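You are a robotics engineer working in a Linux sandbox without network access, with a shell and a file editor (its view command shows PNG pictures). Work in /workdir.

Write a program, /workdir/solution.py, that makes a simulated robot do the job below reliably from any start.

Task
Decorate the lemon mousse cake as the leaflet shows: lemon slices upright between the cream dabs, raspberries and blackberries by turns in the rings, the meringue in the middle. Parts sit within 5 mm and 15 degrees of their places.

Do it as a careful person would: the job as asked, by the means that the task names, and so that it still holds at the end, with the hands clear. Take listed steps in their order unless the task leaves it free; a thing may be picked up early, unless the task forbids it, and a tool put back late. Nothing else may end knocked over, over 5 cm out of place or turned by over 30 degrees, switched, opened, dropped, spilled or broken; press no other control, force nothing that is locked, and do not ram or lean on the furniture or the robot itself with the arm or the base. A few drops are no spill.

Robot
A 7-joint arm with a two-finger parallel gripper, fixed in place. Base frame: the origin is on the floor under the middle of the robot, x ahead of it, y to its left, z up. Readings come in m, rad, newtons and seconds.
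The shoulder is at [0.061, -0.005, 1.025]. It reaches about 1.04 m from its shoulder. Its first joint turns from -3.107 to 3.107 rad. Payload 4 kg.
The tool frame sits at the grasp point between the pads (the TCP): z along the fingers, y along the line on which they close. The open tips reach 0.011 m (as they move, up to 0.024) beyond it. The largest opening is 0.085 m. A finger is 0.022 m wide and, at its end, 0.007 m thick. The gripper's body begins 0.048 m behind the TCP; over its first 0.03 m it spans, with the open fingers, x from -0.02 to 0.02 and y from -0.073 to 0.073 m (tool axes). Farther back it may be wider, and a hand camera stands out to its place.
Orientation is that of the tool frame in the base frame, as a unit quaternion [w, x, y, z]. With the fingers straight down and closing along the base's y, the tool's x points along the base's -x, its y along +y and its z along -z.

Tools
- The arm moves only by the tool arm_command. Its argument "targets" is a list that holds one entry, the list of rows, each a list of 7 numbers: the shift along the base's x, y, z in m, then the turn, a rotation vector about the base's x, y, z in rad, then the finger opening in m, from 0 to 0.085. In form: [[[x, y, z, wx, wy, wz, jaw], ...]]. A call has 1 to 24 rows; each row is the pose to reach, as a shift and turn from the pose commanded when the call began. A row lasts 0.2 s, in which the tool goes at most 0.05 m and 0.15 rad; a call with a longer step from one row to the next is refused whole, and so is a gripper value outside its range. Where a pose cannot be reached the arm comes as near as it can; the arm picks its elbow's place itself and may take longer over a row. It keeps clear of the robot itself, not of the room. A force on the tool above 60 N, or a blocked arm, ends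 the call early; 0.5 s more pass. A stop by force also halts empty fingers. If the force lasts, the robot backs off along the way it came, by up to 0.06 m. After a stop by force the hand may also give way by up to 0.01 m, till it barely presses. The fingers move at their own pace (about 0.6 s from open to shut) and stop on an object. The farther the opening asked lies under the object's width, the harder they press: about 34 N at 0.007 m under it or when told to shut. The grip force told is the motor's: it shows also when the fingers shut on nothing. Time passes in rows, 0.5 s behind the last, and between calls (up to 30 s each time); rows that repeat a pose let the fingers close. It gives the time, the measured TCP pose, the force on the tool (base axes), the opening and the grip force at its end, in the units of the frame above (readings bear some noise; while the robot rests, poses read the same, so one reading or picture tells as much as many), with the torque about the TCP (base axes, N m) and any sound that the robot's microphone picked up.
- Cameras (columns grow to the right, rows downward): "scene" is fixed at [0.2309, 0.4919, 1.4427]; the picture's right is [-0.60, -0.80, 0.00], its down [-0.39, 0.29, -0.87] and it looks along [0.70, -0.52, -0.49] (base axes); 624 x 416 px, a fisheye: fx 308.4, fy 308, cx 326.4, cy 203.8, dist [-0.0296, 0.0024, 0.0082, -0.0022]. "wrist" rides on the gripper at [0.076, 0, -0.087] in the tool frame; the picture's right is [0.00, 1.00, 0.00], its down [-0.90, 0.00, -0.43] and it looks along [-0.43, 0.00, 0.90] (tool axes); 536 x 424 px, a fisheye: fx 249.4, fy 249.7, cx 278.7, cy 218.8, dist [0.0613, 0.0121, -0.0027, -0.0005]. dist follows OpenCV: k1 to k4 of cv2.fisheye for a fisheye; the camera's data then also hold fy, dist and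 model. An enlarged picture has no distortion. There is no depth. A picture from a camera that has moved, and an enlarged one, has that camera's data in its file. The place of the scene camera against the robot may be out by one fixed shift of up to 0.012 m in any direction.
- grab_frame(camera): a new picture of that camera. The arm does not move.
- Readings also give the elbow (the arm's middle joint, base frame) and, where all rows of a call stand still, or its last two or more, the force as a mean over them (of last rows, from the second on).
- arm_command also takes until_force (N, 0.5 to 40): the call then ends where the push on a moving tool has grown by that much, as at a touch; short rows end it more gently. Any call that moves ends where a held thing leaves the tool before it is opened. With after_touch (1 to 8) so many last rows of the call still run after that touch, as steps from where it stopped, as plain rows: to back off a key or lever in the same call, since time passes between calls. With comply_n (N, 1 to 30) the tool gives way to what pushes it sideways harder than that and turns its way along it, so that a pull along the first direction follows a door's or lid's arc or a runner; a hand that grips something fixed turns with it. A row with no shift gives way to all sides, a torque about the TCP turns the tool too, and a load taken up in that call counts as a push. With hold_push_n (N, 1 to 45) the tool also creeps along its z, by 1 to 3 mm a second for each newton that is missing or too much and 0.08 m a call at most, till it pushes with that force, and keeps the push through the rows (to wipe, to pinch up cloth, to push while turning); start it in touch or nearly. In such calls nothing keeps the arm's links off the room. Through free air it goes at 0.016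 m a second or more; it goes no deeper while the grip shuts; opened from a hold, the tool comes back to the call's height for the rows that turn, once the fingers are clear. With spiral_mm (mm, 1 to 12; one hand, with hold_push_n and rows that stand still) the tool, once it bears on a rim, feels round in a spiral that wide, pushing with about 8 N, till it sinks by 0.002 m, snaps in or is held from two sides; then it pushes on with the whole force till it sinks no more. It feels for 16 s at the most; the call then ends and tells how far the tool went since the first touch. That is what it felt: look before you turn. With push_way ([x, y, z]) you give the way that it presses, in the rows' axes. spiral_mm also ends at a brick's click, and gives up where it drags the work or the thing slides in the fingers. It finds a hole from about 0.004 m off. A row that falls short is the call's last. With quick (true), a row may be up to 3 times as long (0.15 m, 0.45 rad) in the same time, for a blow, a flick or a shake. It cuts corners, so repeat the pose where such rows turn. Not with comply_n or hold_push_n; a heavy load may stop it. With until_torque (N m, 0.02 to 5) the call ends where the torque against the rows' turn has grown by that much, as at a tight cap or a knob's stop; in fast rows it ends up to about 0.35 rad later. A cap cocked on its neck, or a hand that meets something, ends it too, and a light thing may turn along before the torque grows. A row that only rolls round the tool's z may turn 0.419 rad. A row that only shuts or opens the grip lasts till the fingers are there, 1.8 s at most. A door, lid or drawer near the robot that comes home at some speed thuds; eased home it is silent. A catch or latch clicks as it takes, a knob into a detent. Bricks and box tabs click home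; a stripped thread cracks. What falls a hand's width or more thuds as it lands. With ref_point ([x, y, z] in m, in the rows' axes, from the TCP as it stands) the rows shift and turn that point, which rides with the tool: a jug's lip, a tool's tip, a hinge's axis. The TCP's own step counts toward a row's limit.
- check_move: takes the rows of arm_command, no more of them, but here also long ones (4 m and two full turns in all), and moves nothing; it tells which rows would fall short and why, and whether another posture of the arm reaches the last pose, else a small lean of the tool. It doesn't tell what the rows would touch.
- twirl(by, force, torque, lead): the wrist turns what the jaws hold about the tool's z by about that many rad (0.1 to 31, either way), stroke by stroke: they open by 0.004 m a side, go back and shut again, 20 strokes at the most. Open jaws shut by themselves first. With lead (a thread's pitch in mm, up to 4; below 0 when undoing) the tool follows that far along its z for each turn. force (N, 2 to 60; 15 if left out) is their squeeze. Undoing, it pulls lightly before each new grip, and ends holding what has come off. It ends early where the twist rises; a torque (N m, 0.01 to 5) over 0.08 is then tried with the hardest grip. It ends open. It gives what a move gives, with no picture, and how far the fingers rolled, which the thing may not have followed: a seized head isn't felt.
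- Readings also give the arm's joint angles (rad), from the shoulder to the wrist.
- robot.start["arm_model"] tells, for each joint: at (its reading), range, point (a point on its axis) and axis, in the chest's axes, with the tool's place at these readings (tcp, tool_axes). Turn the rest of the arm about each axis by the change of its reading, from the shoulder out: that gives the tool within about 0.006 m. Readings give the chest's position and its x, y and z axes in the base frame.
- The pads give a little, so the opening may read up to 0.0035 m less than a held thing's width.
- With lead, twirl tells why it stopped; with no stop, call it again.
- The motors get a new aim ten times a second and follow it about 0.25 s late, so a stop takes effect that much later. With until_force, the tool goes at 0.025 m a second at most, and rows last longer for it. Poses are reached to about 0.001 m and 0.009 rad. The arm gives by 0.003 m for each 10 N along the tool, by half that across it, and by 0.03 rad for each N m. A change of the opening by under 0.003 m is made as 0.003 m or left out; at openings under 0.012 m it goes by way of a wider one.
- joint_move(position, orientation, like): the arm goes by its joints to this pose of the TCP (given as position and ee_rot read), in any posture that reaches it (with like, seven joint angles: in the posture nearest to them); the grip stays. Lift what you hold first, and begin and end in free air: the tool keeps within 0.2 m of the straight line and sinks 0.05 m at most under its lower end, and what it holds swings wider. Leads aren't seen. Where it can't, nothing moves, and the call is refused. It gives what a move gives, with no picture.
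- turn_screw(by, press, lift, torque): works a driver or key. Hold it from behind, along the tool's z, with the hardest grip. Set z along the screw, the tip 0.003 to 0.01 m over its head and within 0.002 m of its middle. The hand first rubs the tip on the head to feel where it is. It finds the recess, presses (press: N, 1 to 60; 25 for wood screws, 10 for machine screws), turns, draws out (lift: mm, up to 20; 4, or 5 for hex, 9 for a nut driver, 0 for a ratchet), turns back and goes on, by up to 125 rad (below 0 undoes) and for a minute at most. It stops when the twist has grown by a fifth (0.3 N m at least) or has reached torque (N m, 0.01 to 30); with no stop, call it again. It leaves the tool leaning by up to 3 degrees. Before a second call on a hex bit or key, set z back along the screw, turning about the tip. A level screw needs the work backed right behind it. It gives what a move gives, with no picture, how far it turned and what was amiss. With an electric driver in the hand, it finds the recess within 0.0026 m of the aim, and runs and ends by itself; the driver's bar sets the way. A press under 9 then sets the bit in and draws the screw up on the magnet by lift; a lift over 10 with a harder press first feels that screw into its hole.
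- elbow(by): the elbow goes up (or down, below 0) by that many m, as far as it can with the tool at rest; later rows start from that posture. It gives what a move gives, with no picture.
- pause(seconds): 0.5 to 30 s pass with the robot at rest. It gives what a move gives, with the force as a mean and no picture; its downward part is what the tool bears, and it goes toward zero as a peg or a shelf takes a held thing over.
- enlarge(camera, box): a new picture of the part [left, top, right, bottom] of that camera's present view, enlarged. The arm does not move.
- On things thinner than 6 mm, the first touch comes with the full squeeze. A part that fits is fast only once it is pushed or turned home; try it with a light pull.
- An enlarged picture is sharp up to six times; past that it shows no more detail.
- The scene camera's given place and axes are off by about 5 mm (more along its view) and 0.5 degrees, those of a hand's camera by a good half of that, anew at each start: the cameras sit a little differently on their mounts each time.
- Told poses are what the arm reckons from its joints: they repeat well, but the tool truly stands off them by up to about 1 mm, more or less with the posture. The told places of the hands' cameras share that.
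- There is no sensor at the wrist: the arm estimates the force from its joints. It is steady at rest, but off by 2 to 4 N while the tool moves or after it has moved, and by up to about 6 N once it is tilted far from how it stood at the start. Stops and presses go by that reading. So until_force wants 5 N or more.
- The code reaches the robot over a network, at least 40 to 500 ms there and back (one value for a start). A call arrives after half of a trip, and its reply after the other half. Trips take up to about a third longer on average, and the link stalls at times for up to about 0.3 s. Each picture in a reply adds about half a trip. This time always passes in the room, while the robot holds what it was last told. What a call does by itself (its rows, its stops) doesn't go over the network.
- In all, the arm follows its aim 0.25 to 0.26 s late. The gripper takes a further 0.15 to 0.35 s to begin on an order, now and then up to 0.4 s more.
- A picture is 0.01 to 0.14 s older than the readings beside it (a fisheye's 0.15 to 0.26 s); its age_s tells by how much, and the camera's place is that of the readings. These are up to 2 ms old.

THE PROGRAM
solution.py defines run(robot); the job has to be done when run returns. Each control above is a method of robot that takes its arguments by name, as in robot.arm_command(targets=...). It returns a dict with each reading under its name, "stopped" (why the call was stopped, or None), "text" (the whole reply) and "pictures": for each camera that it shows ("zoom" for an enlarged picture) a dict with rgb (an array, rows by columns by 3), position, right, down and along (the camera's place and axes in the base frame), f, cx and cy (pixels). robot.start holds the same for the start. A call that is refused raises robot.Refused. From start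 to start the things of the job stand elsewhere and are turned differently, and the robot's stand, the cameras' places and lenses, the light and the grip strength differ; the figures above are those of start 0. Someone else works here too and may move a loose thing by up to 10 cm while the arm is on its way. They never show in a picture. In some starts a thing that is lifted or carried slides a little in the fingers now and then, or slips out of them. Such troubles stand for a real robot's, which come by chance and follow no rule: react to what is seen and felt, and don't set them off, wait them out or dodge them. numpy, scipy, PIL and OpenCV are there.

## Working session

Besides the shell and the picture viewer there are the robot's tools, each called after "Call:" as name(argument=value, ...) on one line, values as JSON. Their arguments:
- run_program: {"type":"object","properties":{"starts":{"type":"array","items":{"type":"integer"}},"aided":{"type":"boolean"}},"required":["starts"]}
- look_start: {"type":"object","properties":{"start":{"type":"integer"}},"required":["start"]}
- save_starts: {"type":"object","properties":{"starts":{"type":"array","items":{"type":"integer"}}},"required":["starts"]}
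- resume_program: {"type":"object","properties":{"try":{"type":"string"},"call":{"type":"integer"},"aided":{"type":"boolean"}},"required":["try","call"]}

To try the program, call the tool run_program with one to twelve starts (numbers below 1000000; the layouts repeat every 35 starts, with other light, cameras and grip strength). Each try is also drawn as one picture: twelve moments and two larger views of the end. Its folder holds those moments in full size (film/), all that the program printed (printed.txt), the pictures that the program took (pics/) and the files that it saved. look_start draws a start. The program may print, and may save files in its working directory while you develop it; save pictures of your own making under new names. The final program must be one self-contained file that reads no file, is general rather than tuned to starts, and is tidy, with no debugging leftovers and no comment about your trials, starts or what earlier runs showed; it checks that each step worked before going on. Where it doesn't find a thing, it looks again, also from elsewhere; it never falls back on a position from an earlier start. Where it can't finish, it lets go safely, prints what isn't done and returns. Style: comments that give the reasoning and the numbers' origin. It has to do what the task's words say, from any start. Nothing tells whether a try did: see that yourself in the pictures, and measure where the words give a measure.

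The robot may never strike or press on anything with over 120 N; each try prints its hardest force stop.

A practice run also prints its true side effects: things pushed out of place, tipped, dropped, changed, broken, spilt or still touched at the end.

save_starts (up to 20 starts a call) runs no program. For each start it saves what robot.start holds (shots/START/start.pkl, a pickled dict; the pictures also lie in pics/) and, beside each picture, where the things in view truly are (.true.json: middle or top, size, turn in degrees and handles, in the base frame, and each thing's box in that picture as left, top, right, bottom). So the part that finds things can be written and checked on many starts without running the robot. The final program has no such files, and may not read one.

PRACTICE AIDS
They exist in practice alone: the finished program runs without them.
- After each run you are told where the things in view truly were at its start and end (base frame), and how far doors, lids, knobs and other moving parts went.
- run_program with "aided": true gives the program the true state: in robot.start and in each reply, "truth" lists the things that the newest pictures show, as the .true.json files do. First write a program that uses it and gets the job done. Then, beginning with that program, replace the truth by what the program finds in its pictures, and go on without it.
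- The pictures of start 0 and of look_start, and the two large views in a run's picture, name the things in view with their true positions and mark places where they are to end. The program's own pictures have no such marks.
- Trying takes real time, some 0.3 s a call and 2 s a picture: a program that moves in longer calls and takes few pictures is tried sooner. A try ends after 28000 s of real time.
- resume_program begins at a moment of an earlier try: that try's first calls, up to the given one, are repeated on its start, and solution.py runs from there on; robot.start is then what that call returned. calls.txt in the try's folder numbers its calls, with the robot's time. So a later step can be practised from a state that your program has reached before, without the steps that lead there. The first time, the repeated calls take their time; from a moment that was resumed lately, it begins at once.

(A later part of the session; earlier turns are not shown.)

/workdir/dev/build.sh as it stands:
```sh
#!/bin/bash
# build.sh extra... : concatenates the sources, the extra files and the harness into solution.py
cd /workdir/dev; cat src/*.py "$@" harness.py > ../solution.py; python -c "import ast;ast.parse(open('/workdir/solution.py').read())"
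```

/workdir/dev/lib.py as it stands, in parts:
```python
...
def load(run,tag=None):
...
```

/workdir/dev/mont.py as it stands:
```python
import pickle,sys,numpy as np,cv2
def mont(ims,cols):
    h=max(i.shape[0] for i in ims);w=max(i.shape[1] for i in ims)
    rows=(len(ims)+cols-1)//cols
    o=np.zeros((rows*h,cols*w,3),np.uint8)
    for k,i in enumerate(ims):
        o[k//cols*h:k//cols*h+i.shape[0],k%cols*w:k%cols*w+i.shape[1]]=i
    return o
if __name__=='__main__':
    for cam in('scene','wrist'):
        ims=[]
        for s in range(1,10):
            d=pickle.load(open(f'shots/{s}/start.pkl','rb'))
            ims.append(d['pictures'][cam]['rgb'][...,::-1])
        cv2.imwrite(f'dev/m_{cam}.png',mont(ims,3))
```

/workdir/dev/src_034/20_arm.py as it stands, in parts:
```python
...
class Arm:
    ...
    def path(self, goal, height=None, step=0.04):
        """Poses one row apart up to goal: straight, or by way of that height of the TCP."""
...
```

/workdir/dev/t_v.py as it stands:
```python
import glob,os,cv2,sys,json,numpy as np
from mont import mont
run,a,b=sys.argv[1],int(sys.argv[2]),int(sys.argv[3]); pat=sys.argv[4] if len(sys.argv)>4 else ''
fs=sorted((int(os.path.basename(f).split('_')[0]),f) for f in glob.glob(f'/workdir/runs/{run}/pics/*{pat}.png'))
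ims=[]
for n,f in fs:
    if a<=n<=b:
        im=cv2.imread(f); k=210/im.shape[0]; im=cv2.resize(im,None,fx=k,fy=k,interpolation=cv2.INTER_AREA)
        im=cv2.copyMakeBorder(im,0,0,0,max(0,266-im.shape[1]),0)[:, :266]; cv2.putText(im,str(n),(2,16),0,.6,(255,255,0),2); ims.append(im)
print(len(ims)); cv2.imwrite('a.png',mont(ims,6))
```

View /workdir/dev/a.png

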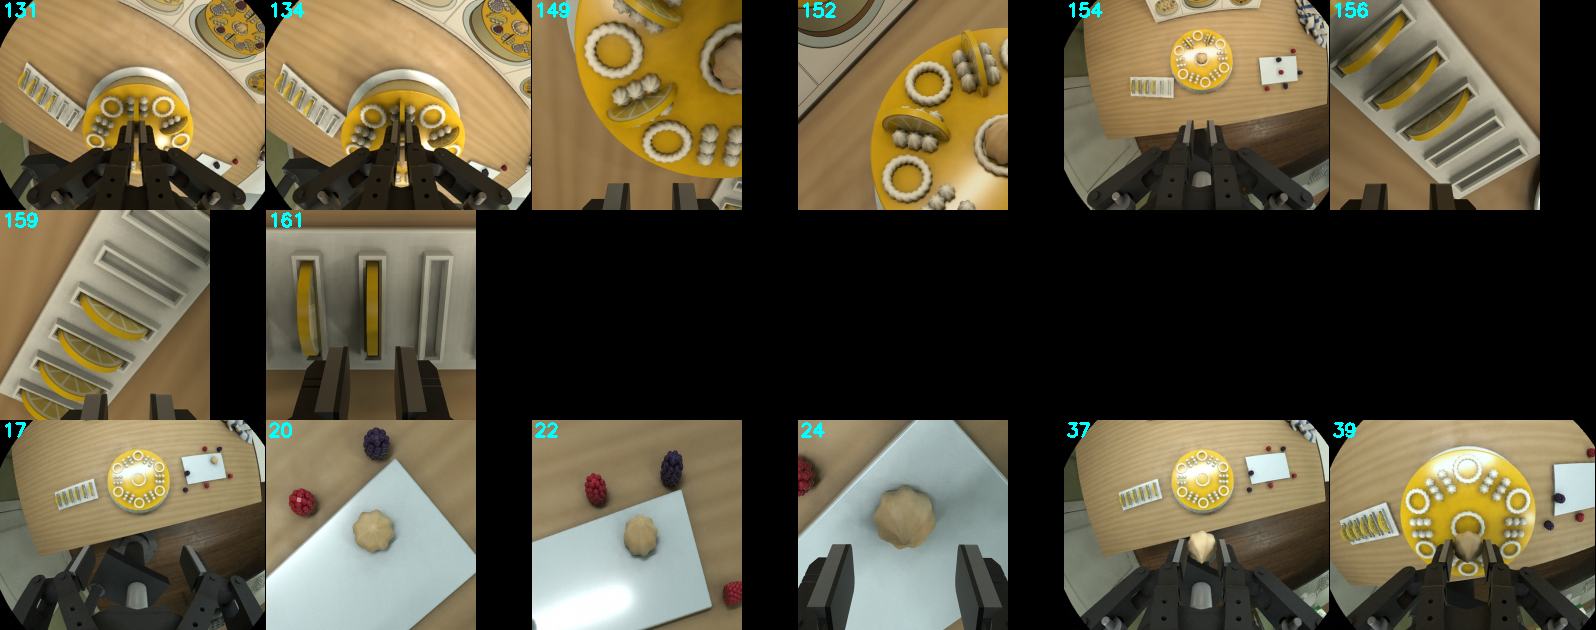

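```bash
cd /workdir/dev; ./py t_v.py 035_start35005 162 225
```

```text
13
```

View /workdir/dev/a.png

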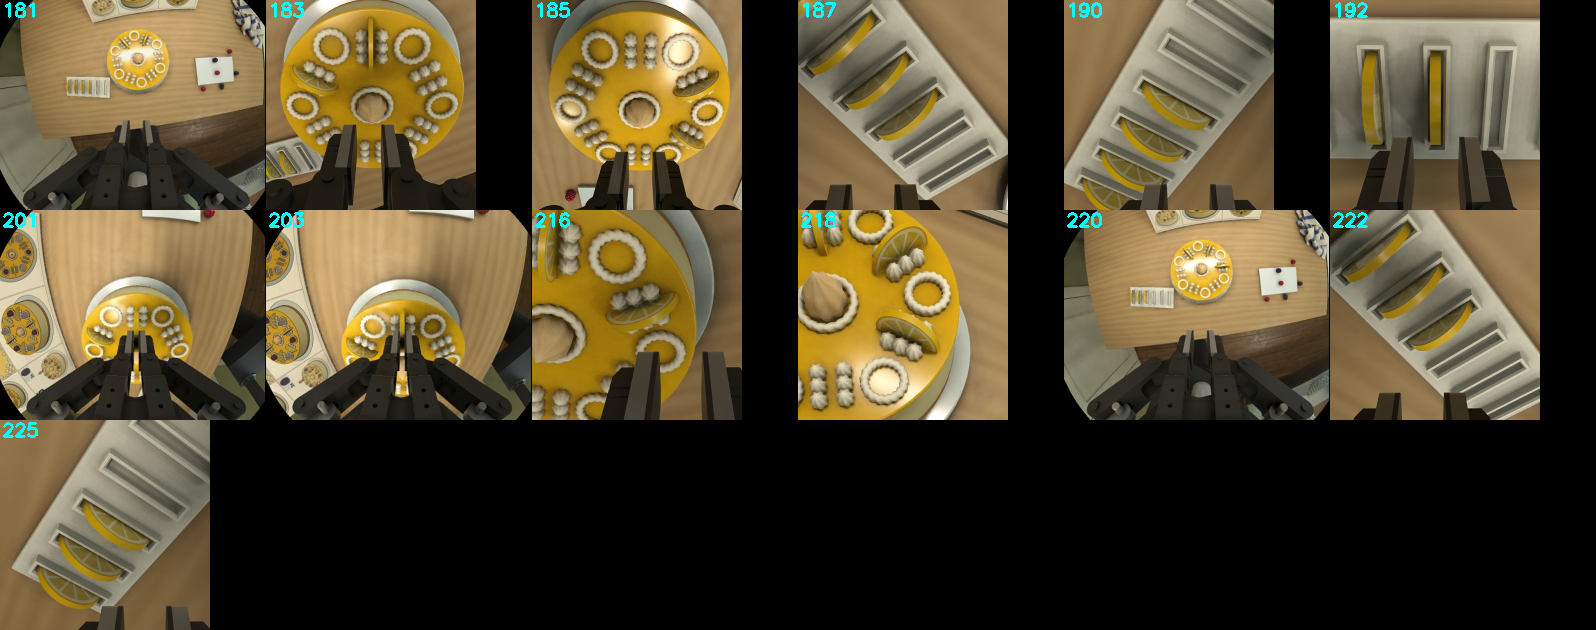

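```bash
cd /workdir; diff solution.py runs/035_start35024/solution.py && echo same; grep -n -i "DBG\|say(\|_Rec\|truth\|open(\|pickle\|start [0-9]\|trial\|earlier run\|logged" solution.py | head; grep -n "print(" solution.py; grep -n "#" solution.py | grep -i "run\|tried\|seen to\|showed\|test" | head
```

```text
same
2113:                print(f"Looking again: {mishap}")
2130:            return print("Not done: the cake was not found, and nothing has been touched.")
2138:                print(f"Not done: a {place.kind.name} is missing from its place.")
132:    # The outer link, some 14 mm thick, runs from the finger to a crank that turns as it shuts.
687:    fall: float = DROPS[-1]  # the greatest height from which it may be let go over the table
974:    # At under 15 degrees the lines run into one another.
1276:        self.edge = np.inf, None  # the table's front edge, from the view that showed most of it
1755:        self.latest = self.arm.shoulder  # where a part was last taken, set aside or lost
1940:            return part  # its patch of yellow runs into the cake's
```

Call:
run_program(starts=[70008,70021,70025,70026,70027,70028,70029,70030,70031,70032,70033,70034])

```text
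start 70008: the program ran to its end; ended at 790 s after 555 calls; force stops 0; side effects: none; picture: runs/036_start70008/film.png
truly, at the start (base frame, m): lemon mousse cake middle [0.581, 0.4, 0.784], turned -35.0 degrees; lemon slice middle [0.455, 0.543, 0.76], turned -144.0 degrees; lemon slice middle [0.436, 0.568, 0.76], turned -144.0 degrees; lemon slice middle [0.418, 0.593, 0.76], turned -144.0 degrees; lemon slice middle [0.4, 0.618, 0.76], turned -144.0 degrees; lemon slice middle [0.381, 0.643, 0.76], turned -144.0 degrees; lemon slice middle [0.363, 0.668, 0.76], turned -144.0 degrees; raspberry middle [0.702, 0.137, 0.751], turned 149.0 degrees; blackberry middle [0.635, 0.199, 0.753], turned -9.0 degrees; raspberry middle [0.733, 0.286, 0.759], turned -173.0 degrees; blackberry middle [0.781, 0.059, 0.753], turned 72.0 degrees; raspberry middle [0.863, 0.192, 0.751], turned 137.0 degrees; blackberry middle [0.672, 0.281, 0.75], turned 30.0 degrees; toasted meringue middle [0.804, 0.175, 0.764], turned 135.0 degrees
truly, at the end (base frame, m): lemon mousse cake middle [0.581, 0.4, 0.784], turned -35.0 degrees; lemon slice middle [0.642, 0.428, 0.83], turned -155.0 degrees; lemon slice middle [0.587, 0.467, 0.83], turned -95.0 degrees; lemon slice middle [0.637, 0.361, 0.83], turned 145.0 degrees; lemon slice middle [0.526, 0.438, 0.83], turned 145.0 degrees; lemon slice middle [0.575, 0.333, 0.83], turned -95.0 degrees; lemon slice middle [0.52, 0.372, 0.83], turned -155.0 degrees; raspberry middle [0.549, 0.469, 0.829], turned 128.0 degrees; blackberry middle [0.614, 0.331, 0.831], turned 1.0 degrees; raspberry middle [0.657, 0.394, 0.829], turned -163.0 degrees; blackberry middle [0.624, 0.462, 0.831], turned 37.0 degrees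; raspberry middle [0.538, 0.338, 0.829], turned 72.0 degrees; blackberry middle [0.505, 0.407, 0.831], turned -72.0 degrees; toasted meringue middle [0.581, 0.401, 0.834], turned 161.0 degrees
truly, parts that move: cream bakery box right side turns from 90 (shut) to 0 (open) degrees: 0 at the start, 0 to 0 on the way, 0 at the end; cream bakery box right back ear turns from 90 (shut) to 0 (open) degrees: 0 at the start, 0 to 0 on the way, 0 at the end; cream bakery box right lid wing turns from 90 (shut) to 0 (open) degrees: 0 at the start, 0 to 0 on the way, 0 at the end; cream bakery box right front ear turns from 90 (shut) to 0 (open) degrees: -0 at the start, -0 to -0 on the way, -0 at the end

start 70021: the program ran to its end; ended at 728 s after 492 calls; force stops 0; side effects: none; picture: runs/036_start70021/film.png
truly, at the start (base frame, m): lemon mousse cake middle [0.555, 0.335, 0.784], turned -41.0 degrees; lemon slice middle [0.396, 0.41, 0.76], turned -131.0 degrees; lemon slice middle [0.373, 0.43, 0.76], turned -131.0 degrees; lemon slice middle [0.349, 0.451, 0.76], turned -131.0 degrees; lemon slice middle [0.326, 0.471, 0.76], turned -131.0 degrees; lemon slice middle [0.302, 0.491, 0.76], turned -131.0 degrees; lemon slice middle [0.279, 0.512, 0.76], turned -131.0 degrees; raspberry middle [0.727, -0.037, 0.751], turned 34.0 degrees; blackberry middle [0.725, 0.241, 0.753], turned 59.0 degrees; raspberry middle [0.76, 0.127, 0.758], turned -158.0 degrees; blackberry middle [0.772, 0.031, 0.76], turned 5.0 degrees; raspberry middle [0.695, -0.003, 0.751], turned -12.0 degrees; blackberry middle [0.832, 0.063, 0.76], turned -61.0 degrees; toasted meringue middle [0.788, 0.077, 0.764], turned 142.0 degrees; fruit slice rack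 middle [0.337, 0.461, 0.748], turned -41.0 degrees
truly, at the end (base frame, m): lemon mousse cake middle [0.555, 0.335, 0.784], turned -41.0 degrees; lemon slice middle [0.618, 0.357, 0.83], turned -161.0 degrees; lemon slice middle [0.568, 0.401, 0.83], turned -101.0 degrees; lemon slice middle [0.606, 0.291, 0.83], turned 139.0 degrees; lemon slice middle [0.505, 0.38, 0.83], turned 139.0 degrees; lemon slice middle [0.542, 0.27, 0.83], turned -101.0 degrees; lemon slice middle [0.492, 0.314, 0.83], turned -161.0 degrees; raspberry middle [0.505, 0.278, 0.829], turned 52.0 degrees; blackberry middle [0.48, 0.35, 0.831], turned 123.0 degrees; raspberry middle [0.629, 0.321, 0.829], turned -93.0 degrees; blackberry middle [0.605, 0.393, 0.831], turned 24.0 degrees; raspberry middle [0.531, 0.407, 0.829], turned 8.0 degrees; blackberry middle [0.579, 0.263, 0.831], turned -56.0 degrees; toasted meringue middle [0.555, 0.335, 0.834], turned 178.0 degrees; fruit slice rack middle [0.337, 0.461, 0.748], turned -41.0 degrees
Looking again: the meringue has been moved

start 70025: the program ran to its end; ended at 853 s after 552 calls; force stops 0; side effects: none; picture: runs/036_start70025/film.png
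truly, at the start (base frame, m): lemon mousse cake middle [0.544, 0.251, 0.784], turned -48.0 degrees; lemon slice middle [0.385, 0.33, 0.76], turned -145.0 degrees; lemon slice middle [0.368, 0.356, 0.76], turned -145.0 degrees; lemon slice middle [0.35, 0.381, 0.76], turned -145.0 degrees; lemon slice middle [0.333, 0.407, 0.76], turned -145.0 degrees; lemon slice middle [0.315, 0.432, 0.76], turned -145.0 degrees; lemon slice middle [0.297, 0.458, 0.76], turned -145.0 degrees; blackberry middle [0.703, 0.031, 0.761], turned 85.0 degrees; blackberry middle [0.587, 0.034, 0.753], turned -140.0 degrees; blackberry middle [0.654, -0.016, 0.753], turned -133.0 degrees; toasted meringue middle [0.769, -0.002, 0.764], turned 135.0 degrees; fruit slice rack middle [0.341, 0.394, 0.748], turned -55.0 degrees
truly, at the end (base frame, m): lemon mousse cake middle [0.544, 0.251, 0.784], turned -48.0 degrees; lemon slice middle [0.609, 0.264, 0.83], turned -168.0 degrees; lemon slice middle [0.565, 0.315, 0.83], turned -109.0 degrees; lemon slice middle [0.588, 0.201, 0.83], turned 132.0 degrees; lemon slice middle [0.499, 0.301, 0.83], turned 132.0 degrees; lemon slice middle [0.523, 0.188, 0.83], turned -108.0 degrees; lemon slice middle [0.478, 0.238, 0.83], turned -169.0 degrees; raspberry middle [0.528, 0.325, 0.829], turned 112.0 degrees; blackberry middle [0.601, 0.302, 0.831], turned 96.0 degrees; raspberry middle [0.616, 0.227, 0.829], turned -112.0 degrees; blackberry middle [0.472, 0.275, 0.831], turned -69.0 degrees; raspberry middle [0.488, 0.201, 0.829], turned 81.0 degrees; blackberry middle [0.559, 0.177, 0.831], turned -166.0 degrees; toasted meringue middle [0.544, 0.252, 0.834], turned 161.0 degrees; fruit slice rack middle [0.341, 0.394, 0.748], turned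 -55.0 degrees
truly, parts that move: cream bakery box right front ear turns from 90 (shut) to 0 (open) degrees: -0 at the start, -0 to -0 on the way, -0 at the end; cream bakery box right back ear turns from 90 (shut) to 0 (open) degrees: 0 at the start, 0 to 0 on the way, 0 at the end; cream bakery box right lid wing turns from 90 (shut) to 0 (open) degrees: 0 at the start, 0 to 0 on the way, 0 at the end; cream bakery box right side turns from 90 (shut) to 0 (open) degrees: 0 at the start, 0 to 0 on the way, 0 at the end

start 70026: the program ran to its end; ended at 931 s after 597 calls; force stops 0; side effects: none; picture: runs/036_start70026/film.png
truly, at the start (base frame, m): lemon mousse cake middle [0.54, 0.357, 0.784], turned -44.0 degrees; lemon slice middle [0.352, 0.44, 0.76], turned -133.0 degrees; lemon slice middle [0.329, 0.461, 0.76], turned -133.0 degrees; lemon slice middle [0.307, 0.482, 0.76], turned -133.0 degrees; lemon slice middle [0.284, 0.503, 0.76], turned -133.0 degrees; lemon slice middle [0.261, 0.524, 0.76], turned -133.0 degrees; lemon slice middle [0.238, 0.545, 0.76], turned -133.0 degrees; raspberry middle [0.607, 0.162, 0.759], turned -2.0 degrees; blackberry middle [0.737, 0.194, 0.75], turned 133.0 degrees; raspberry middle [0.791, 0.05, 0.75], turned -134.0 degrees; blackberry middle [0.688, 0.135, 0.761], turned 33.0 degrees; raspberry middle [0.701, -0.003, 0.751], turned -111.0 degrees; blackberry middle [0.656, 0.24, 0.753], turned 96.0 degrees; toasted meringue middle [0.743, 0.109, 0.764], turned 134.0 degrees; china berry board middle [0.695, 0.125, 0.744], turned -46.0 degrees
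truly, at the end (base frame, m): lemon mousse cake middle [0.54, 0.357, 0.784], turned -44.0 degrees; lemon slice middle [0.605, 0.375, 0.83], turned -164.0 degrees; lemon slice middle [0.557, 0.421, 0.83], turned -104.0 degrees; lemon slice middle [0.588, 0.311, 0.83], turned 136.0 degrees; lemon slice middle [0.493, 0.404, 0.83], turned 136.0 degrees; lemon slice middle [0.524, 0.292, 0.83], turned -104.0 degrees; lemon slice middle [0.476, 0.339, 0.83], turned -164.0 degrees; raspberry middle [0.614, 0.338, 0.829], turned 60.0 degrees; blackberry middle [0.561, 0.284, 0.831], turned 34.0 degrees; raspberry middle [0.52, 0.43, 0.829], turned 117.0 degrees; blackberry middle [0.593, 0.411, 0.831], turned 33.0 degrees; raspberry middle [0.487, 0.302, 0.829], turned -99.0 degrees; blackberry middle [0.467, 0.375, 0.831], turned -142.0 degrees; toasted meringue middle [0.54, 0.356, 0.834], turned 151.0 degrees
truly, parts that move: cream bakery box right front ear turns from 90 (shut) to 0 (open) degrees: -0 at the start, -0 to -0 on the way, -0 at the end; cream bakery box back wall turns from 90 (shut) to 0 (open) degrees: -0 at the start, -0 to -0 on the way, -0 at the end; cream bakery box right back ear turns from 90 (shut) to 0 (open) degrees: 0 at the start, 0 to 0 on the way, 0 at the end; cream bakery box right lid wing turns from 90 (shut) to 0 (open) degrees: 0 at the start, 0 to 0 on the way, 0 at the end; cream bakery box right side turns from 90 (shut) to 0 (open) degrees: 0 at the start, 0 to 0 on the way, 0 at the end
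Looking again: the raspberry is not where it was

start 70027: the program ran to its end; ended at 752 s after 504 calls; force stops 0; side effects: none; picture: runs/036_start70027/film.png
truly, at the start (base frame, m): lemon mousse cake middle [0.49, 0.32, 0.784], turned -59.0 degrees; lemon slice middle [0.371, 0.459, 0.76], turned -129.0 degrees; lemon slice middle [0.347, 0.478, 0.76], turned -129.0 degrees; lemon slice middle [0.323, 0.498, 0.76], turned -129.0 degrees; lemon slice middle [0.299, 0.517, 0.76], turned -129.0 degrees; lemon slice middle [0.275, 0.537, 0.76], turned -129.0 degrees; lemon slice middle [0.25, 0.556, 0.76], turned -129.0 degrees; raspberry middle [0.662, 0.168, 0.758], turned 111.0 degrees; blackberry middle [0.706, 0.002, 0.753], turned -50.0 degrees; raspberry middle [0.739, 0.055, 0.758], turned 69.0 degrees; raspberry middle [0.708, 0.206, 0.758], turned 60.0 degrees; blackberry middle [0.738, 0.178, 0.76], turned 3.0 degrees; toasted meringue middle [0.774, 0.11, 0.764], turned 140.0 degrees; fruit slice rack middle [0.311, 0.507, 0.748], turned -39.0 degrees
truly, at the end (base frame, m): lemon mousse cake middle [0.49, 0.32, 0.784], turned -59.0 degrees; lemon slice middle [0.522, 0.379, 0.83], turned -119.0 degrees; lemon slice middle [0.558, 0.322, 0.83], turned -179.0 degrees; lemon slice middle [0.456, 0.377, 0.83], turned -59.0 degrees; lemon slice middle [0.525, 0.262, 0.83], turned 122.0 degrees; lemon slice middle [0.423, 0.319, 0.83], turned -179.0 degrees; lemon slice middle [0.458, 0.261, 0.83], turned -119.0 degrees; raspberry middle [0.489, 0.396, 0.829], turned 99.0 degrees; blackberry middle [0.556, 0.36, 0.831], turned 11.0 degrees; raspberry middle [0.424, 0.281, 0.829], turned 70.0 degrees; blackberry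 middle [0.492, 0.244, 0.831], turned -95.0 degrees; raspberry middle [0.557, 0.283, 0.829], turned 119.0 degrees; blackberry middle [0.423, 0.355, 0.831], turned 50.0 degrees; toasted meringue middle [0.49, 0.321, 0.834], turned 155.0 degrees
Looking again: the meringue has been moved

start 70028: the program ran to its end; ended at 344 s after 200 calls; force stops 0; side effects: none; picture: runs/036_start70028/film.png
truly, at the start (base frame, m): lemon mousse cake middle [0.496, 0.383, 0.784], turned -105.0 degrees; lemon slice middle [0.357, 0.517, 0.76], turned -135.0 degrees; lemon slice middle [0.336, 0.538, 0.76], turned -135.0 degrees; lemon slice middle [0.314, 0.56, 0.76], turned -135.0 degrees; lemon slice middle [0.292, 0.582, 0.76], turned -135.0 degrees; lemon slice middle [0.27, 0.604, 0.76], turned -135.0 degrees; lemon slice middle [0.248, 0.626, 0.76], turned -135.0 degrees; raspberry middle [0.687, 0.247, 0.759], turned 50.0 degrees; blackberry middle [0.689, 0.305, 0.75], turned 137.0 degrees; raspberry middle [0.787, 0.13, 0.75], turned 50.0 degrees; blackberry middle [0.657, 0.172, 0.761], turned 142.0 degrees; raspberry middle [0.656, 0.108, 0.751], turned -168.0 degrees; blackberry middle [0.765, 0.221, 0.753], turned 91.0 degrees; toasted meringue middle [0.733, 0.175, 0.764], turned 135.0 degrees; fruit slice rack middle [0.303, 0.571, 0.748], turned -45.0 degrees
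truly, at the end (base frame, m): lemon mousse cake middle [0.496, 0.383, 0.784], turned -105.0 degrees; lemon slice middle [0.561, 0.401, 0.83], turned -165.0 degrees; lemon slice middle [0.513, 0.449, 0.83], turned -105.0 degrees; lemon slice middle [0.544, 0.336, 0.83], turned 135.0 degrees; lemon slice middle [0.292, 0.582, 0.76], turned -135.0 degrees; lemon slice middle [0.27, 0.604, 0.76], turned -135.0 degrees; lemon slice middle [0.248, 0.626, 0.76], turned -135.0 degrees; raspberry middle [0.687, 0.247, 0.759], turned 50.0 degrees; blackberry middle [0.689, 0.305, 0.75], turned 137.0 degrees; raspberry middle [0.787, 0.13, 0.75], turned 50.0 degrees; blackberry middle [0.657, 0.172, 0.761], turned 142.0 degrees; raspberry middle [0.656, 0.108, 0.751], turned -168.0 degrees; blackberry middle [0.765, 0.221, 0.753], turned 91.0 degrees; toasted meringue middle [0.497, 0.384, 0.834], turned 167.0 degrees; fruit slice rack middle [0.303, 0.571, 0.748], turned -45.0 degrees; china berry board middle [0.684, 0.19, 0.744], turned -45.0 degrees
ine, as far along as the tool got
Looking again: a move ended early: out of reach
Looking again: a move ended early: out of reach
Looking again: a move ended early: out of reach
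Looking again: a move ended early: out of reach
Looking again: a move ended early: out of reach
Looking again: a move ended early: out of reach
Looking again: a move ended early: out of reach
Looking again: a move ended early: out of reach
Looking again: a move ended early: out of reach
Looking again: a move ended early: out of reach
Looking again: a move ended early: out of reach
Looking again: a move ended early: out of reach
Looking again: a move ended early: out of reach
Looking again: a move ended early: out of reach
Looking again: a move ended early: out of reach
Looking again: a move ended early: out of reach
Looking again: a move ended early: out of reach
Looking again: a move ended early: out of reach
Looking again: a move ended early: out of reach
Looking again: a move ended early: out of reach
Looking again: a move ended early: out of reach
Looking again: a move ended early: out of reach
Looking again: a move ended early: out of reach
Looking again: a move ended early: out of reach
Looking again: a move ended early: out of reach
Looking again: a move ended early: out of reach
Looking again: a move ended early: out of reach
Looking again: a move ended early: out of reach
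Looking again: a move ended early: out of reach
Looking again: a move ended early: out of reach
Looking again: a move ended early: out of reach
Looking again: a move ended early: out of reach
Looking again: a move ended early: out of reach
Looking again: a move ended early: out of reach
Looking again: a move ended early: out of reach
Looking again: a move ended early: out of reach
Looking again: a move ended early: out of reach
Looking again: a move ended early: out of reach
Looking again: a move ended early: out of reach
Looking again: a move ended early: out of reach
Looking again: a move ended early: out of reach
Looking again: a move ended early: out of reach
Not done: a lemon slice is missing from its place.
Not done: a lemon slice is missing from its place.
Not done: a lemon slice is missing from its place.
Not done: a raspberry is missing from its place.
Not done: a raspberry is missing from its place.
Not done: a raspberry is missing from its place.
Not done: a blackberry is missing from its place.
Not done: a blackberry is missing from its place.
Not done: a blackberry is missing from its place.

start 70029: the program ran to its end; ended at 800 s after 555 calls; force stops 0; side effects: none; picture: runs/036_start70029/film.png
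truly, at the start (base frame, m): lemon mousse cake middle [0.5, 0.313, 0.784], turned -49.0 degrees; lemon slice middle [0.353, 0.443, 0.76], turned -122.0 degrees; lemon slice middle [0.327, 0.46, 0.76], turned -122.0 degrees; lemon slice middle [0.301, 0.476, 0.76], turned -122.0 degrees; lemon slice middle [0.274, 0.493, 0.76], turned -122.0 degrees; lemon slice middle [0.248, 0.51, 0.76], turned -122.0 degrees; lemon slice middle [0.222, 0.526, 0.76], turned -122.0 degrees; raspberry middle [0.707, 0.201, 0.751], turned 57.0 degrees; blackberry middle [0.803, 0.1, 0.753], turned -20.0 degrees; raspberry middle [0.597, 0.183, 0.75], turned -132.0 degrees; blackberry middle [0.67, 0.126, 0.761], turned 33.0 degrees; raspberry middle [0.763, 0.146, 0.751], turned -130.0 degrees; blackberry middle [0.692, 0.157, 0.761], turned 170.0 degrees; toasted meringue middle [0.724, 0.089, 0.764], turned 136.0 degrees; china berry board middle [0.675, 0.103, 0.744], turned -44.0 degrees; fruit slice rack middle [0.287, 0.485, 0.748], turned -32.0 degrees
truly, at the end (base frame, m): lemon mousse cake middle [0.5, 0.313, 0.784], turned -49.0 degrees; lemon slice middle [0.566, 0.326, 0.83], turned -169.0 degrees; lemon slice middle [0.521, 0.377, 0.83], turned -109.0 degrees; lemon slice middle [0.543, 0.262, 0.83], turned 131.0 degrees; lemon slice middle [0.455, 0.364, 0.83], turned -49.0 degrees; lemon slice middle [0.478, 0.25, 0.83], turned -109.0 degrees; lemon slice middle [0.434, 0.3, 0.83], turned -169.0 degrees; raspberry middle [0.485, 0.388, 0.829], turned 52.0 degrees; blackberry middle [0.558, 0.362, 0.831], turned -39.0 degrees; raspberry middle [0.571, 0.288, 0.829], turned 99.0 degrees; blackberry middle [0.427, 0.338, 0.831], turned 89.0 degrees; raspberry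 middle [0.442, 0.263, 0.829], turned 164.0 degrees; blackberry middle [0.513, 0.238, 0.831], turned 166.0 degrees; toasted meringue middle [0.5, 0.313, 0.834], turned 163.0 degrees

start 70030: the program ran to its end; ended at 1248 s after 816 calls; force stops 0; side effects: none; picture: runs/036_start70030/film.png
truly, at the start (base frame, m): lemon mousse cake middle [0.563, 0.328, 0.784], turned -51.0 degrees; lemon slice middle [0.435, 0.45, 0.76], turned -140.0 degrees; lemon slice middle [0.415, 0.473, 0.76], turned -140.0 degrees; lemon slice middle [0.395, 0.497, 0.76], turned -140.0 degrees; lemon slice middle [0.376, 0.521, 0.76], turned -140.0 degrees; lemon slice middle [0.356, 0.545, 0.76], turned -140.0 degrees; lemon slice middle [0.336, 0.569, 0.76], turned -140.0 degrees; raspberry middle [0.784, 0.196, 0.75], turned 131.0 degrees; blackberry middle [0.741, 0.246, 0.753], turned 150.0 degrees; raspberry middle [0.626, 0.144, 0.751], turned -133.0 degrees; blackberry middle [0.857, 0.124, 0.753], turned 20.0 degrees; raspberry middle [0.764, 0.003, 0.75], turned 139.0 degrees; blackberry middle [0.681, 0.085, 0.753], turned 94.0 degrees; toasted meringue middle [0.804, 0.104, 0.764], turned 135.0 degrees; fruit slice rack middle [0.385, 0.509, 0.748], turned -50.0 degrees
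truly, at the end (base frame, m): lemon mousse cake middle [0.563, 0.328, 0.784], turned -51.0 degrees; lemon slice middle [0.497, 0.318, 0.83], turned -171.0 degrees; lemon slice middle [0.629, 0.338, 0.83], turned -172.0 degrees; lemon slice middle [0.587, 0.391, 0.83], turned -111.0 degrees; lemon slice middle [0.605, 0.276, 0.83], turned 129.0 degrees; lemon slice middle [0.521, 0.38, 0.83], turned -51.0 degrees; lemon slice middle [0.539, 0.265, 0.83], turned 69.0 degrees; raspberry middle [0.552, 0.402, 0.829], turned 145.0 degrees; blackberry middle [0.575, 0.253, 0.831], turned 130.0 degrees; raspberry middle [0.634, 0.301, 0.829], turned -78.0 degrees; blackberry middle [0.491, 0.355, 0.831], turned -3.0 degrees; raspberry middle [0.504, 0.28, 0.829], turned -175.0 degrees; blackberry middle [0.623, 0.376, 0.831], turned 73.0 degrees; toasted meringue middle [0.563, 0.328, 0.834], turned 160.0 degrees
Looking again: a move ended early: stopped in row 3: the held thing left the tool; the commanded pose is now the measured one
Looking again: a move ended early: stopped in row 10: the held thing left the tool; the commanded pose is now the measured one
Looking again: the lemon slice cannot be got at
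Looking again: the lemon slice cannot be got at
Looking again: the lemon slice is not where it seemed
Looking again: the lemon slice is not where it seemed
Looking again: the lemon slice is not where it seemed
Looking again: the lemon slice is not where it seemed

start 70031: the program ran to its end; ended at 812 s after 555 calls; force stops 0; side effects: none; picture: runs/036_start70031/film.png
truly, at the start (base frame, m): lemon mousse cake middle [0.597, 0.358, 0.784], turned -46.0 degrees; lemon slice middle [0.408, 0.419, 0.76], turned -129.0 degrees; lemon slice middle [0.384, 0.438, 0.76], turned -129.0 degrees; lemon slice middle [0.36, 0.458, 0.76], turned -129.0 degrees; lemon slice middle [0.336, 0.478, 0.76], turned -129.0 degrees; lemon slice middle [0.312, 0.497, 0.76], turned -129.0 degrees; lemon slice middle [0.288, 0.517, 0.76], turned -129.0 degrees; blackberry middle [0.733, 0.031, 0.753], turned 118.0 degrees; toasted meringue middle [0.825, 0.118, 0.764], turned 145.0 degrees; fruit slice rack middle [0.348, 0.468, 0.748], turned -39.0 degrees
truly, at the end (base frame, m): lemon mousse cake middle [0.597, 0.358, 0.784], turned -46.0 degrees; lemon slice middle [0.662, 0.375, 0.83], turned -166.0 degrees; lemon slice middle [0.616, 0.423, 0.83], turned -106.0 degrees; lemon slice middle [0.643, 0.31, 0.83], turned 134.0 degrees; lemon slice middle [0.551, 0.407, 0.83], turned 134.0 degrees; lemon slice middle [0.579, 0.294, 0.83], turned -106.0 degrees; lemon slice middle [0.531, 0.343, 0.83], turned -167.0 degrees; raspberry middle [0.67, 0.337, 0.829], turned 9.0 degrees; blackberry middle [0.614, 0.285, 0.831], turned 132.0 degrees; raspberry middle [0.542, 0.306, 0.829], turned -125.0 degrees; blackberry middle [0.524, 0.379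, 0.831], turned -81.0 degrees; raspberry middle [0.579, 0.433, 0.829], turned 160.0 degrees; blackberry middle [0.652, 0.411, 0.831], turned 106.0 degrees; toasted meringue middle [0.597, 0.359, 0.834], turned 158.0 degrees; fruit slice rack middle [0.348, 0.468, 0.748], turned -39.0 degrees

start 70032: the program ran to its end; ended at 942 s after 565 calls; force stops 0; side effects: none; picture: runs/036_start70032/film.png
truly, at the start (base frame, m): lemon mousse cake middle [0.574, 0.401, 0.784], turned -36.0 degrees; lemon slice middle [0.463, 0.556, 0.76], turned -117.0 degrees; lemon slice middle [0.435, 0.57, 0.76], turned -117.0 degrees; lemon slice middle [0.407, 0.584, 0.76], turned -117.0 degrees; lemon slice middle [0.38, 0.598, 0.76], turned -117.0 degrees; lemon slice middle [0.352, 0.613, 0.76], turned -117.0 degrees; lemon slice middle [0.325, 0.627, 0.76], turned -117.0 degrees; raspberry middle [0.88, 0.141, 0.749], turned -87.0 degrees; blackberry middle [0.649, 0.238, 0.753], turned 17.0 degrees; raspberry middle [0.663, 0.182, 0.751], turned -162.0 degrees; blackberry middle [0.762, 0.131, 0.761], turned 32.0 degrees; toasted meringue middle [0.806, 0.18, 0.764], turned 140.0 degrees
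truly, at the end (base frame, m): lemon mousse cake middle [0.574, 0.401, 0.784], turned -36.0 degrees; lemon slice middle [0.635, 0.429, 0.83], turned -156.0 degrees; lemon slice middle [0.581, 0.468, 0.83], turned -96.0 degrees; lemon slice middle [0.628, 0.362, 0.83], turned 145.0 degrees; lemon slice middle [0.52, 0.44, 0.83], turned 144.0 degrees; lemon slice middle [0.567, 0.334, 0.83], turned -96.0 degrees; lemon slice middle [0.512, 0.373, 0.83], turned -156.0 degrees; raspberry middle [0.53, 0.34, 0.829], turned -42.0 degrees; blackberry middle [0.499, 0.409, 0.831], turned 132.0 degrees; raspberry middle [0.65, 0.394, 0.829], turned -168.0 degrees; blackberry middle [0.605, 0.332, 0.831], turned -122.0 degrees; raspberry middle [0.543, 0.47, 0.829], turned 126.0 degrees; blackberry middle [0.619, 0.463, 0.831], turned 24.0 degrees; toasted meringue middle [0.574, 0.401, 0.834], turned 163.0 degrees

start 70033: the program ran to its end; ended at 667 s after 483 calls; force stops 0; side effects: none; picture: runs/036_start70033/film.png
truly, at the start (base frame, m): lemon mousse cake middle [0.468, 0.452, 0.784], turned -31.0 degrees; lemon slice middle [0.357, 0.587, 0.76], turned -135.0 degrees; lemon slice middle [0.336, 0.609, 0.76], turned -135.0 degrees; lemon slice middle [0.314, 0.631, 0.76], turned -135.0 degrees; lemon slice middle [0.292, 0.653, 0.76], turned -135.0 degrees; lemon slice middle [0.27, 0.675, 0.76], turned -135.0 degrees; lemon slice middle [0.248, 0.697, 0.76], turned -135.0 degrees; raspberry middle [0.63, 0.298, 0.758], turned 132.0 degrees; blackberry middle [0.671, 0.415, 0.753], turned -43.0 degrees; raspberry middle [0.596, 0.327, 0.751], turned 47.0 degrees; blackberry middle [0.568, 0.264, 0.753], turned 75.0 degrees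; raspberry middle [0.654, 0.252, 0.758], turned -178.0 degrees; blackberry middle [0.71, 0.138, 0.753], turned -59.0 degrees; toasted meringue middle [0.745, 0.25, 0.764], turned 132.0 degrees; fruit slice rack middle [0.303, 0.642, 0.748], turned -45.0 degrees
truly, at the end (base frame, m): lemon mousse cake middle [0.468, 0.452, 0.784], turned -31.0 degrees; lemon slice middle [0.527, 0.484, 0.83], turned -152.0 degrees; lemon slice middle [0.469, 0.519, 0.83], turned -91.0 degrees; lemon slice middle [0.525, 0.418, 0.83], turned 149.0 degrees; lemon slice middle [0.411, 0.488, 0.83], turned 149.0 degrees; lemon slice middle [0.467, 0.385, 0.83], turned -92.0 degrees; lemon slice middle [0.409, 0.421, 0.83], turned -151.0 degrees; raspberry middle [0.431, 0.518, 0.829], turned 130.0 degrees; blackberry middle [0.504, 0.386, 0.831], turned -44.0 degrees; raspberry middle [0.544, 0.451, 0.829], turned -179.0 degrees; blackberry middle [0.508, 0.517, 0.831], turned 74.0 degrees; raspberry middle [0.429, 0.387, 0.829], turned -180.0 degrees; blackberry middle [0.392, 0.454, 0.831], turned 0.0 degrees; toasted meringue middle [0.468, 0.453, 0.834], turned 161.0 degrees

start 70034: the program ran to its end; ended at 805 s after 555 calls; force stops 0; side effects: none; picture: runs/036_start70034/film.png
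truly, at the start (base frame, m): lemon mousse cake middle [0.534, 0.339, 0.784], turned -39.0 degrees; lemon slice middle [0.339, 0.424, 0.76], turned -135.0 degrees; lemon slice middle [0.317, 0.446, 0.76], turned -135.0 degrees; lemon slice middle [0.296, 0.468, 0.76], turned -135.0 degrees; lemon slice middle [0.274, 0.49, 0.76], turned -135.0 degrees; lemon slice middle [0.252, 0.512, 0.76], turned -135.0 degrees; lemon slice middle [0.23, 0.534, 0.76], turned -135.0 degrees; raspberry middle [0.608, 0.083, 0.751], turned 92.0 degrees; blackberry middle [0.803, 0.096, 0.753], turned -10.0 degrees; raspberry middle [0.703, 0.223, 0.749], turned -26.0 degrees; blackberry middle [0.701, 0.159, 0.76], turned 162.0 degrees; blackberry middle [0.655, 0.039, 0.753], turned 127.0 degrees; toasted meringue middle [0.733, 0.104, 0.764], turned 135.0 degrees; fruit slice rack middle [0.285, 0.479, 0.748], turned -45.0 degrees
truly, at the end (base frame, m): lemon mousse cake middle [0.534, 0.339, 0.784], turned -39.0 degrees; lemon slice middle [0.596, 0.363, 0.83], turned -160.0 degrees; lemon slice middle [0.544, 0.405, 0.83], turned -99.0 degrees; lemon slice middle [0.585, 0.296, 0.83], turned 141.0 degrees; lemon slice middle [0.482, 0.382, 0.83], turned 140.0 degrees; lemon slice middle [0.522, 0.273, 0.83], turned -100.0 degrees; lemon slice middle [0.471, 0.316, 0.83], turned -160.0 degrees; raspberry middle [0.508, 0.41, 0.829], turned 82.0 degrees; blackberry middle [0.459, 0.353, 0.831], turned 55.0 degrees; raspberry middle [0.608, 0.327, 0.829], turned 120.0 degrees; blackberry middle [0.56, 0.268, 0.831], turned 167.0 degrees; raspberry middle [0.485, 0.281, 0.829], turned -71.0 degrees; blackberry middle [0.583, 0.399, 0.831], turned 119.0 degrees; toasted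 meringue middle [0.534, 0.34, 0.834], turned 156.0 degrees
Looking again: the meringue has been moved
```

```bash
cd /workdir/dev; uniq -c ../runs/036_start70028/printed.txt | cut -c1-420; awk '{printf "%s", substr($4,1,1)} $4=="grab_frame"{printf "(%s)",$1}' ../runs/036_start70028/calls.txt | fold -w 200; echo; sed -n 146,166p ../runs/036_start70028/calls.txt | tr '\n' ';'; echo; python - <<'E'
import json,glob,os
fs=sorted(glob.glob('/workdir/runs/036_start70028/pics/*.json'),key=lambda f:int(os.path.basename(f).split('_')[0]))
for f in fs[-7:]:
    j=json.load(open(f)); print(os.path.basename(f),j['position'],j['along'],j['down'])
E
```

```text
      1 Looking again: a move ended early: stopped in row 3: the force on the tool changed by as much as was asked; the commanded pose now lies on the row's line, as far along as the tool got
     42 Looking again: a move ended early: out of reach
      3 Not done: a lemon slice is missing from its place.
      3 Not done: a raspberry is missing from its place.
      3 Not done: a blackberry is missing from its place.
aag(3)aeaaeeag(11)ag(13)aeaeaeaaag(23)aeaeaeaaapppaag(38)ag(40)aaaaaaaaaaaaaeaeag(58)aeaeaeaapppaag(72)ag(74)aaaaaaaaaaaaaeaeag(92)aeaeaeaapppaag(106)ag(108)aaaaaaaaaaaaaeaeag(126)aeaeaeaapppaag(140)a
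g(142)aaaaaaaaaaaaaeaeaaaaaaaaaaaaaaaaaaaaaaaaaaaaaaaaaaaaaaaaaa
146 274.6 s arm_command;147 276.2 s arm_command;148 277.7 s arm_command;149 279.2 s arm_command;150 280.7 s arm_command;151 282.2 s arm_command;152 283.7 s arm_command;153 285.2 s arm_command;154 287.2 s arm_command;155 291.2 s arm_command;156 291.7 s enlarge;157 295.2 s arm_command;158 295.6 s enlarge;159 297.2 s arm_command;160 298.3 s arm_command;161 299.4 s arm_command;162 300.6 s arm_command;163 301.7 s arm_command;164 302.9 s arm_command;165 304.0 s arm_command;166 305.1 s arm_command;
156_zoom.json [0.2801, 0.6986, 0.9783] [-0.1542, -0.4931, -0.8562] [-0.2518, -0.8184, 0.5166]
159_zoom.json [0.4429, 0.5265, 0.9789] [-0.5793, 0.1458, -0.802] [-0.7776, 0.1963, 0.5974]
161_zoom.json [0.3689, 0.6127, 0.9141] [-0.3034, -0.3071, -0.902] [-0.636, -0.6397, 0.4317]
170_wrist.json [0.5965, 0.2814, 0.9856] [-0.3059, 0.302, -0.9029] [-0.6413, 0.6356, 0.4298]
173_wrist.json [0.5971, 0.2816, 0.9573] [-0.3055, 0.3021, -0.903] [-0.6414, 0.6357, 0.4296]
188_zoom.json [0.581, 0.4674, 1.0522] [-0.3832, -0.3474, -0.8559] [-0.6311, -0.5781, 0.5172]
190_zoom.json [0.4113, 0.3008, 1.0516] [0.1502, -0.0313, -0.9882] [-0.9706, 0.1854, -0.1535]
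```

View /workdir/runs/036_start70028/film.png

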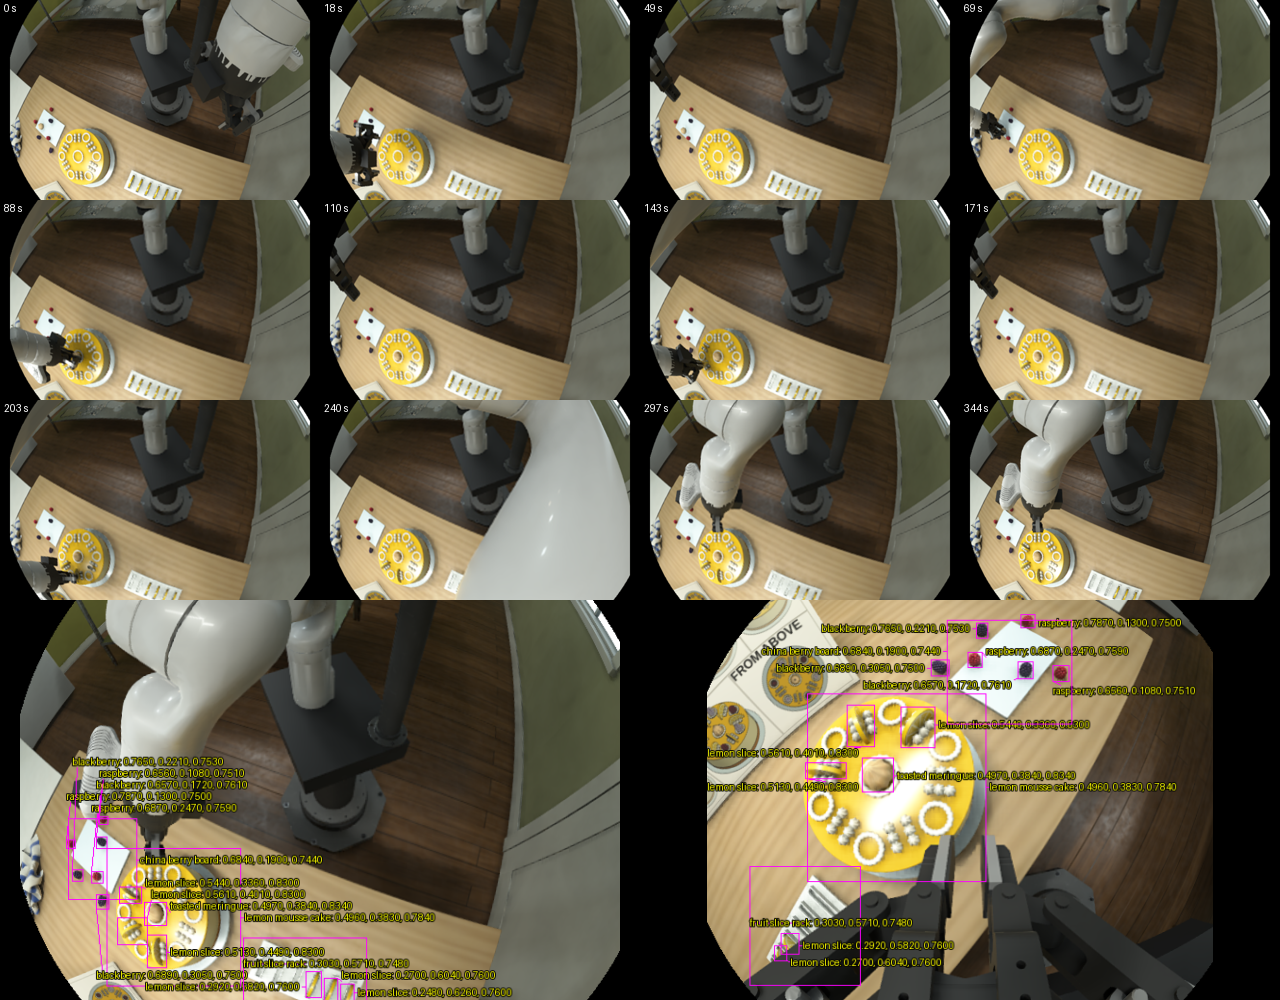

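```bash
cd /workdir/dev; cat > x_stuck.py <<'E'


def run(robot):
    s = robot._r.start
    print({k: np.round(s[k], 3).tolist() for k in ('position', 'joint angles', 'elbow') if k in s}, 'arm_model' in s)
    r = robot.pause(seconds=0.5)
    print({k: np.round(r[k], 3).tolist() for k in ('position', 'joint angles', 'elbow')})
    w = r['grip_width']
    for d in ([0, 0, 0.04], [-0.02, -0.02, 0.03], [0.03, 0.03, 0]):
        print(d, robot.check_move(targets=[[d + [0, 0, 0, w]]])['text'][:330])
    r = robot.arm_command(targets=[[[0, 0, 0.03 * k, 0, 0, 0, w] for k in (1, 2, 3, 4)]])
    print(r['text'][:700])
E
./build.sh x_stuck.py; ./py - <<'E'
import pickle,numpy as np
s=pickle.load(open('/workdir/shots/0/start.pkl','rb')); m=s['arm_model']; print(np.round(m['range'],2).tolist())
E
```

```text
[[-3.05, 3.05], [-2.2, 2.2], [-3.05, 3.05], [0.03, 2.53], [-3.05, 3.05], [-2.04, 2.04], [-3.05, 3.05]]
```

Call:
resume_program(try="036_start70028", call=159)

```text
start 70028: the program ran to its end; ended at 301 s after 5 calls; force stops 0; side effects: none; picture: runs/037_start70028/film.png
truly, at the start (base frame, m): lemon mousse cake middle [0.496, 0.383, 0.784], turned -105.0 degrees; lemon slice middle [0.357, 0.517, 0.76], turned -135.0 degrees; lemon slice middle [0.336, 0.538, 0.76], turned -135.0 degrees; lemon slice middle [0.314, 0.56, 0.76], turned -135.0 degrees; lemon slice middle [0.292, 0.582, 0.76], turned -135.0 degrees; lemon slice middle [0.27, 0.604, 0.76], turned -135.0 degrees; lemon slice middle [0.248, 0.626, 0.76], turned -135.0 degrees; raspberry middle [0.687, 0.247, 0.759], turned 50.0 degrees; blackberry middle [0.689, 0.305, 0.75], turned 137.0 degrees; raspberry middle [0.787, 0.13, 0.75], turned 50.0 degrees; blackberry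 middle [0.657, 0.172, 0.761], turned 142.0 degrees; raspberry middle [0.656, 0.108, 0.751], turned -168.0 degrees; blackberry middle [0.765, 0.221, 0.753], turned 91.0 degrees; toasted meringue middle [0.733, 0.175, 0.764], turned 135.0 degrees; fruit slice rack middle [0.303, 0.571, 0.748], turned -45.0 degrees
truly, at the end (base frame, m): lemon mousse cake middle [0.496, 0.383, 0.784], turned -105.0 degrees; lemon slice middle [0.561, 0.401, 0.83], turned -165.0 degrees; lemon slice middle [0.513, 0.449, 0.83], turned -105.0 degrees; lemon slice middle [0.544, 0.336, 0.83], turned 135.0 degrees; lemon slice middle [0.292, 0.582, 0.76], turned -135.0 degrees; lemon slice middle [0.27, 0.604, 0.76], turned -135.0 degrees; lemon slice middle [0.248, 0.626, 0.76], turned -135.0 degrees; raspberry middle [0.687, 0.247, 0.759], turned 50.0 degrees; blackberry middle [0.689, 0.305, 0.75], turned 137.0 degrees; raspberry middle [0.787, 0.13, 0.75], turned 50.0 degrees; blackberry middle [0.657, 0.172, 0.761], turned 142.0 degrees; raspberry middle [0.656, 0.108, 0.751], turned -168.0 degrees; blackberry middle [0.765, 0.221, 0.753], turned 91.0 degrees; toasted meringue middle [0.497, 0.384, 0.834], turned 167.0 degrees; fruit slice rack middle [0.303, 0.571, 0.748], turned -45.0 degrees; china berry board middle [0.684, 0.19, 0.744], turned -45.0 degrees
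{'position': [0.398, 0.304, 0.943], 'joint angles': [1.922, 0.593, 1.208, 2.004, -0.089, 0.579, -0.965], 'elbow': [-0.014, 0.229, 1.37]} True
{'position': [0.398, 0.304, 0.943], 'joint angles': [1.922, 0.593, 1.208, 2.004, -0.089, 0.579, -0.967], 'elbow': [-0.014, 0.229, 1.37]}
[0, 0, 0.04] would fall short: row 1 (row 1: the arm would meet the robot's body; short by 0.04 m and 0.0 rad; another posture of the arm reaches the last pose)
[-0.02, -0.02, 0.03] would fall short: row 1 (row 1: the arm would meet the robot's body; short by 0.041 m and 0.0 rad; another posture of the arm reaches the last pose)
[0.03, 0.03, 0] every row is in reach
clock: 301.0
position: [0.398, 0.3045, 0.9431]
ee_rot: [0.028, 0.954, -0.077, 0.288]
contact_force: [-0.9, -0.3, -0.6]
ft_torque: [-0.13, -0.16, -0.19]
grip_width: 0.0139
grip_force: 0.1
joint angles: [1.922, 0.593, 1.208, 2.004, -0.089, 0.579, -0.967]
elbow: [-0.014, 0.229, 1.3701]
out of reach, approached as far as the arm can: row 1 (row 1: the arm would meet the robot's body; short by 0.03 m and 0.0 rad)
joints allow a turn about the tool's z of: [0.0, 0.0]
chest position: [0.0001, -0.0, 1.0247]
chest axes: [[1.0, 0.0, 0.0], [0.0, 1.0, 0.0], [0.0, 0.0, 1.0]]
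```

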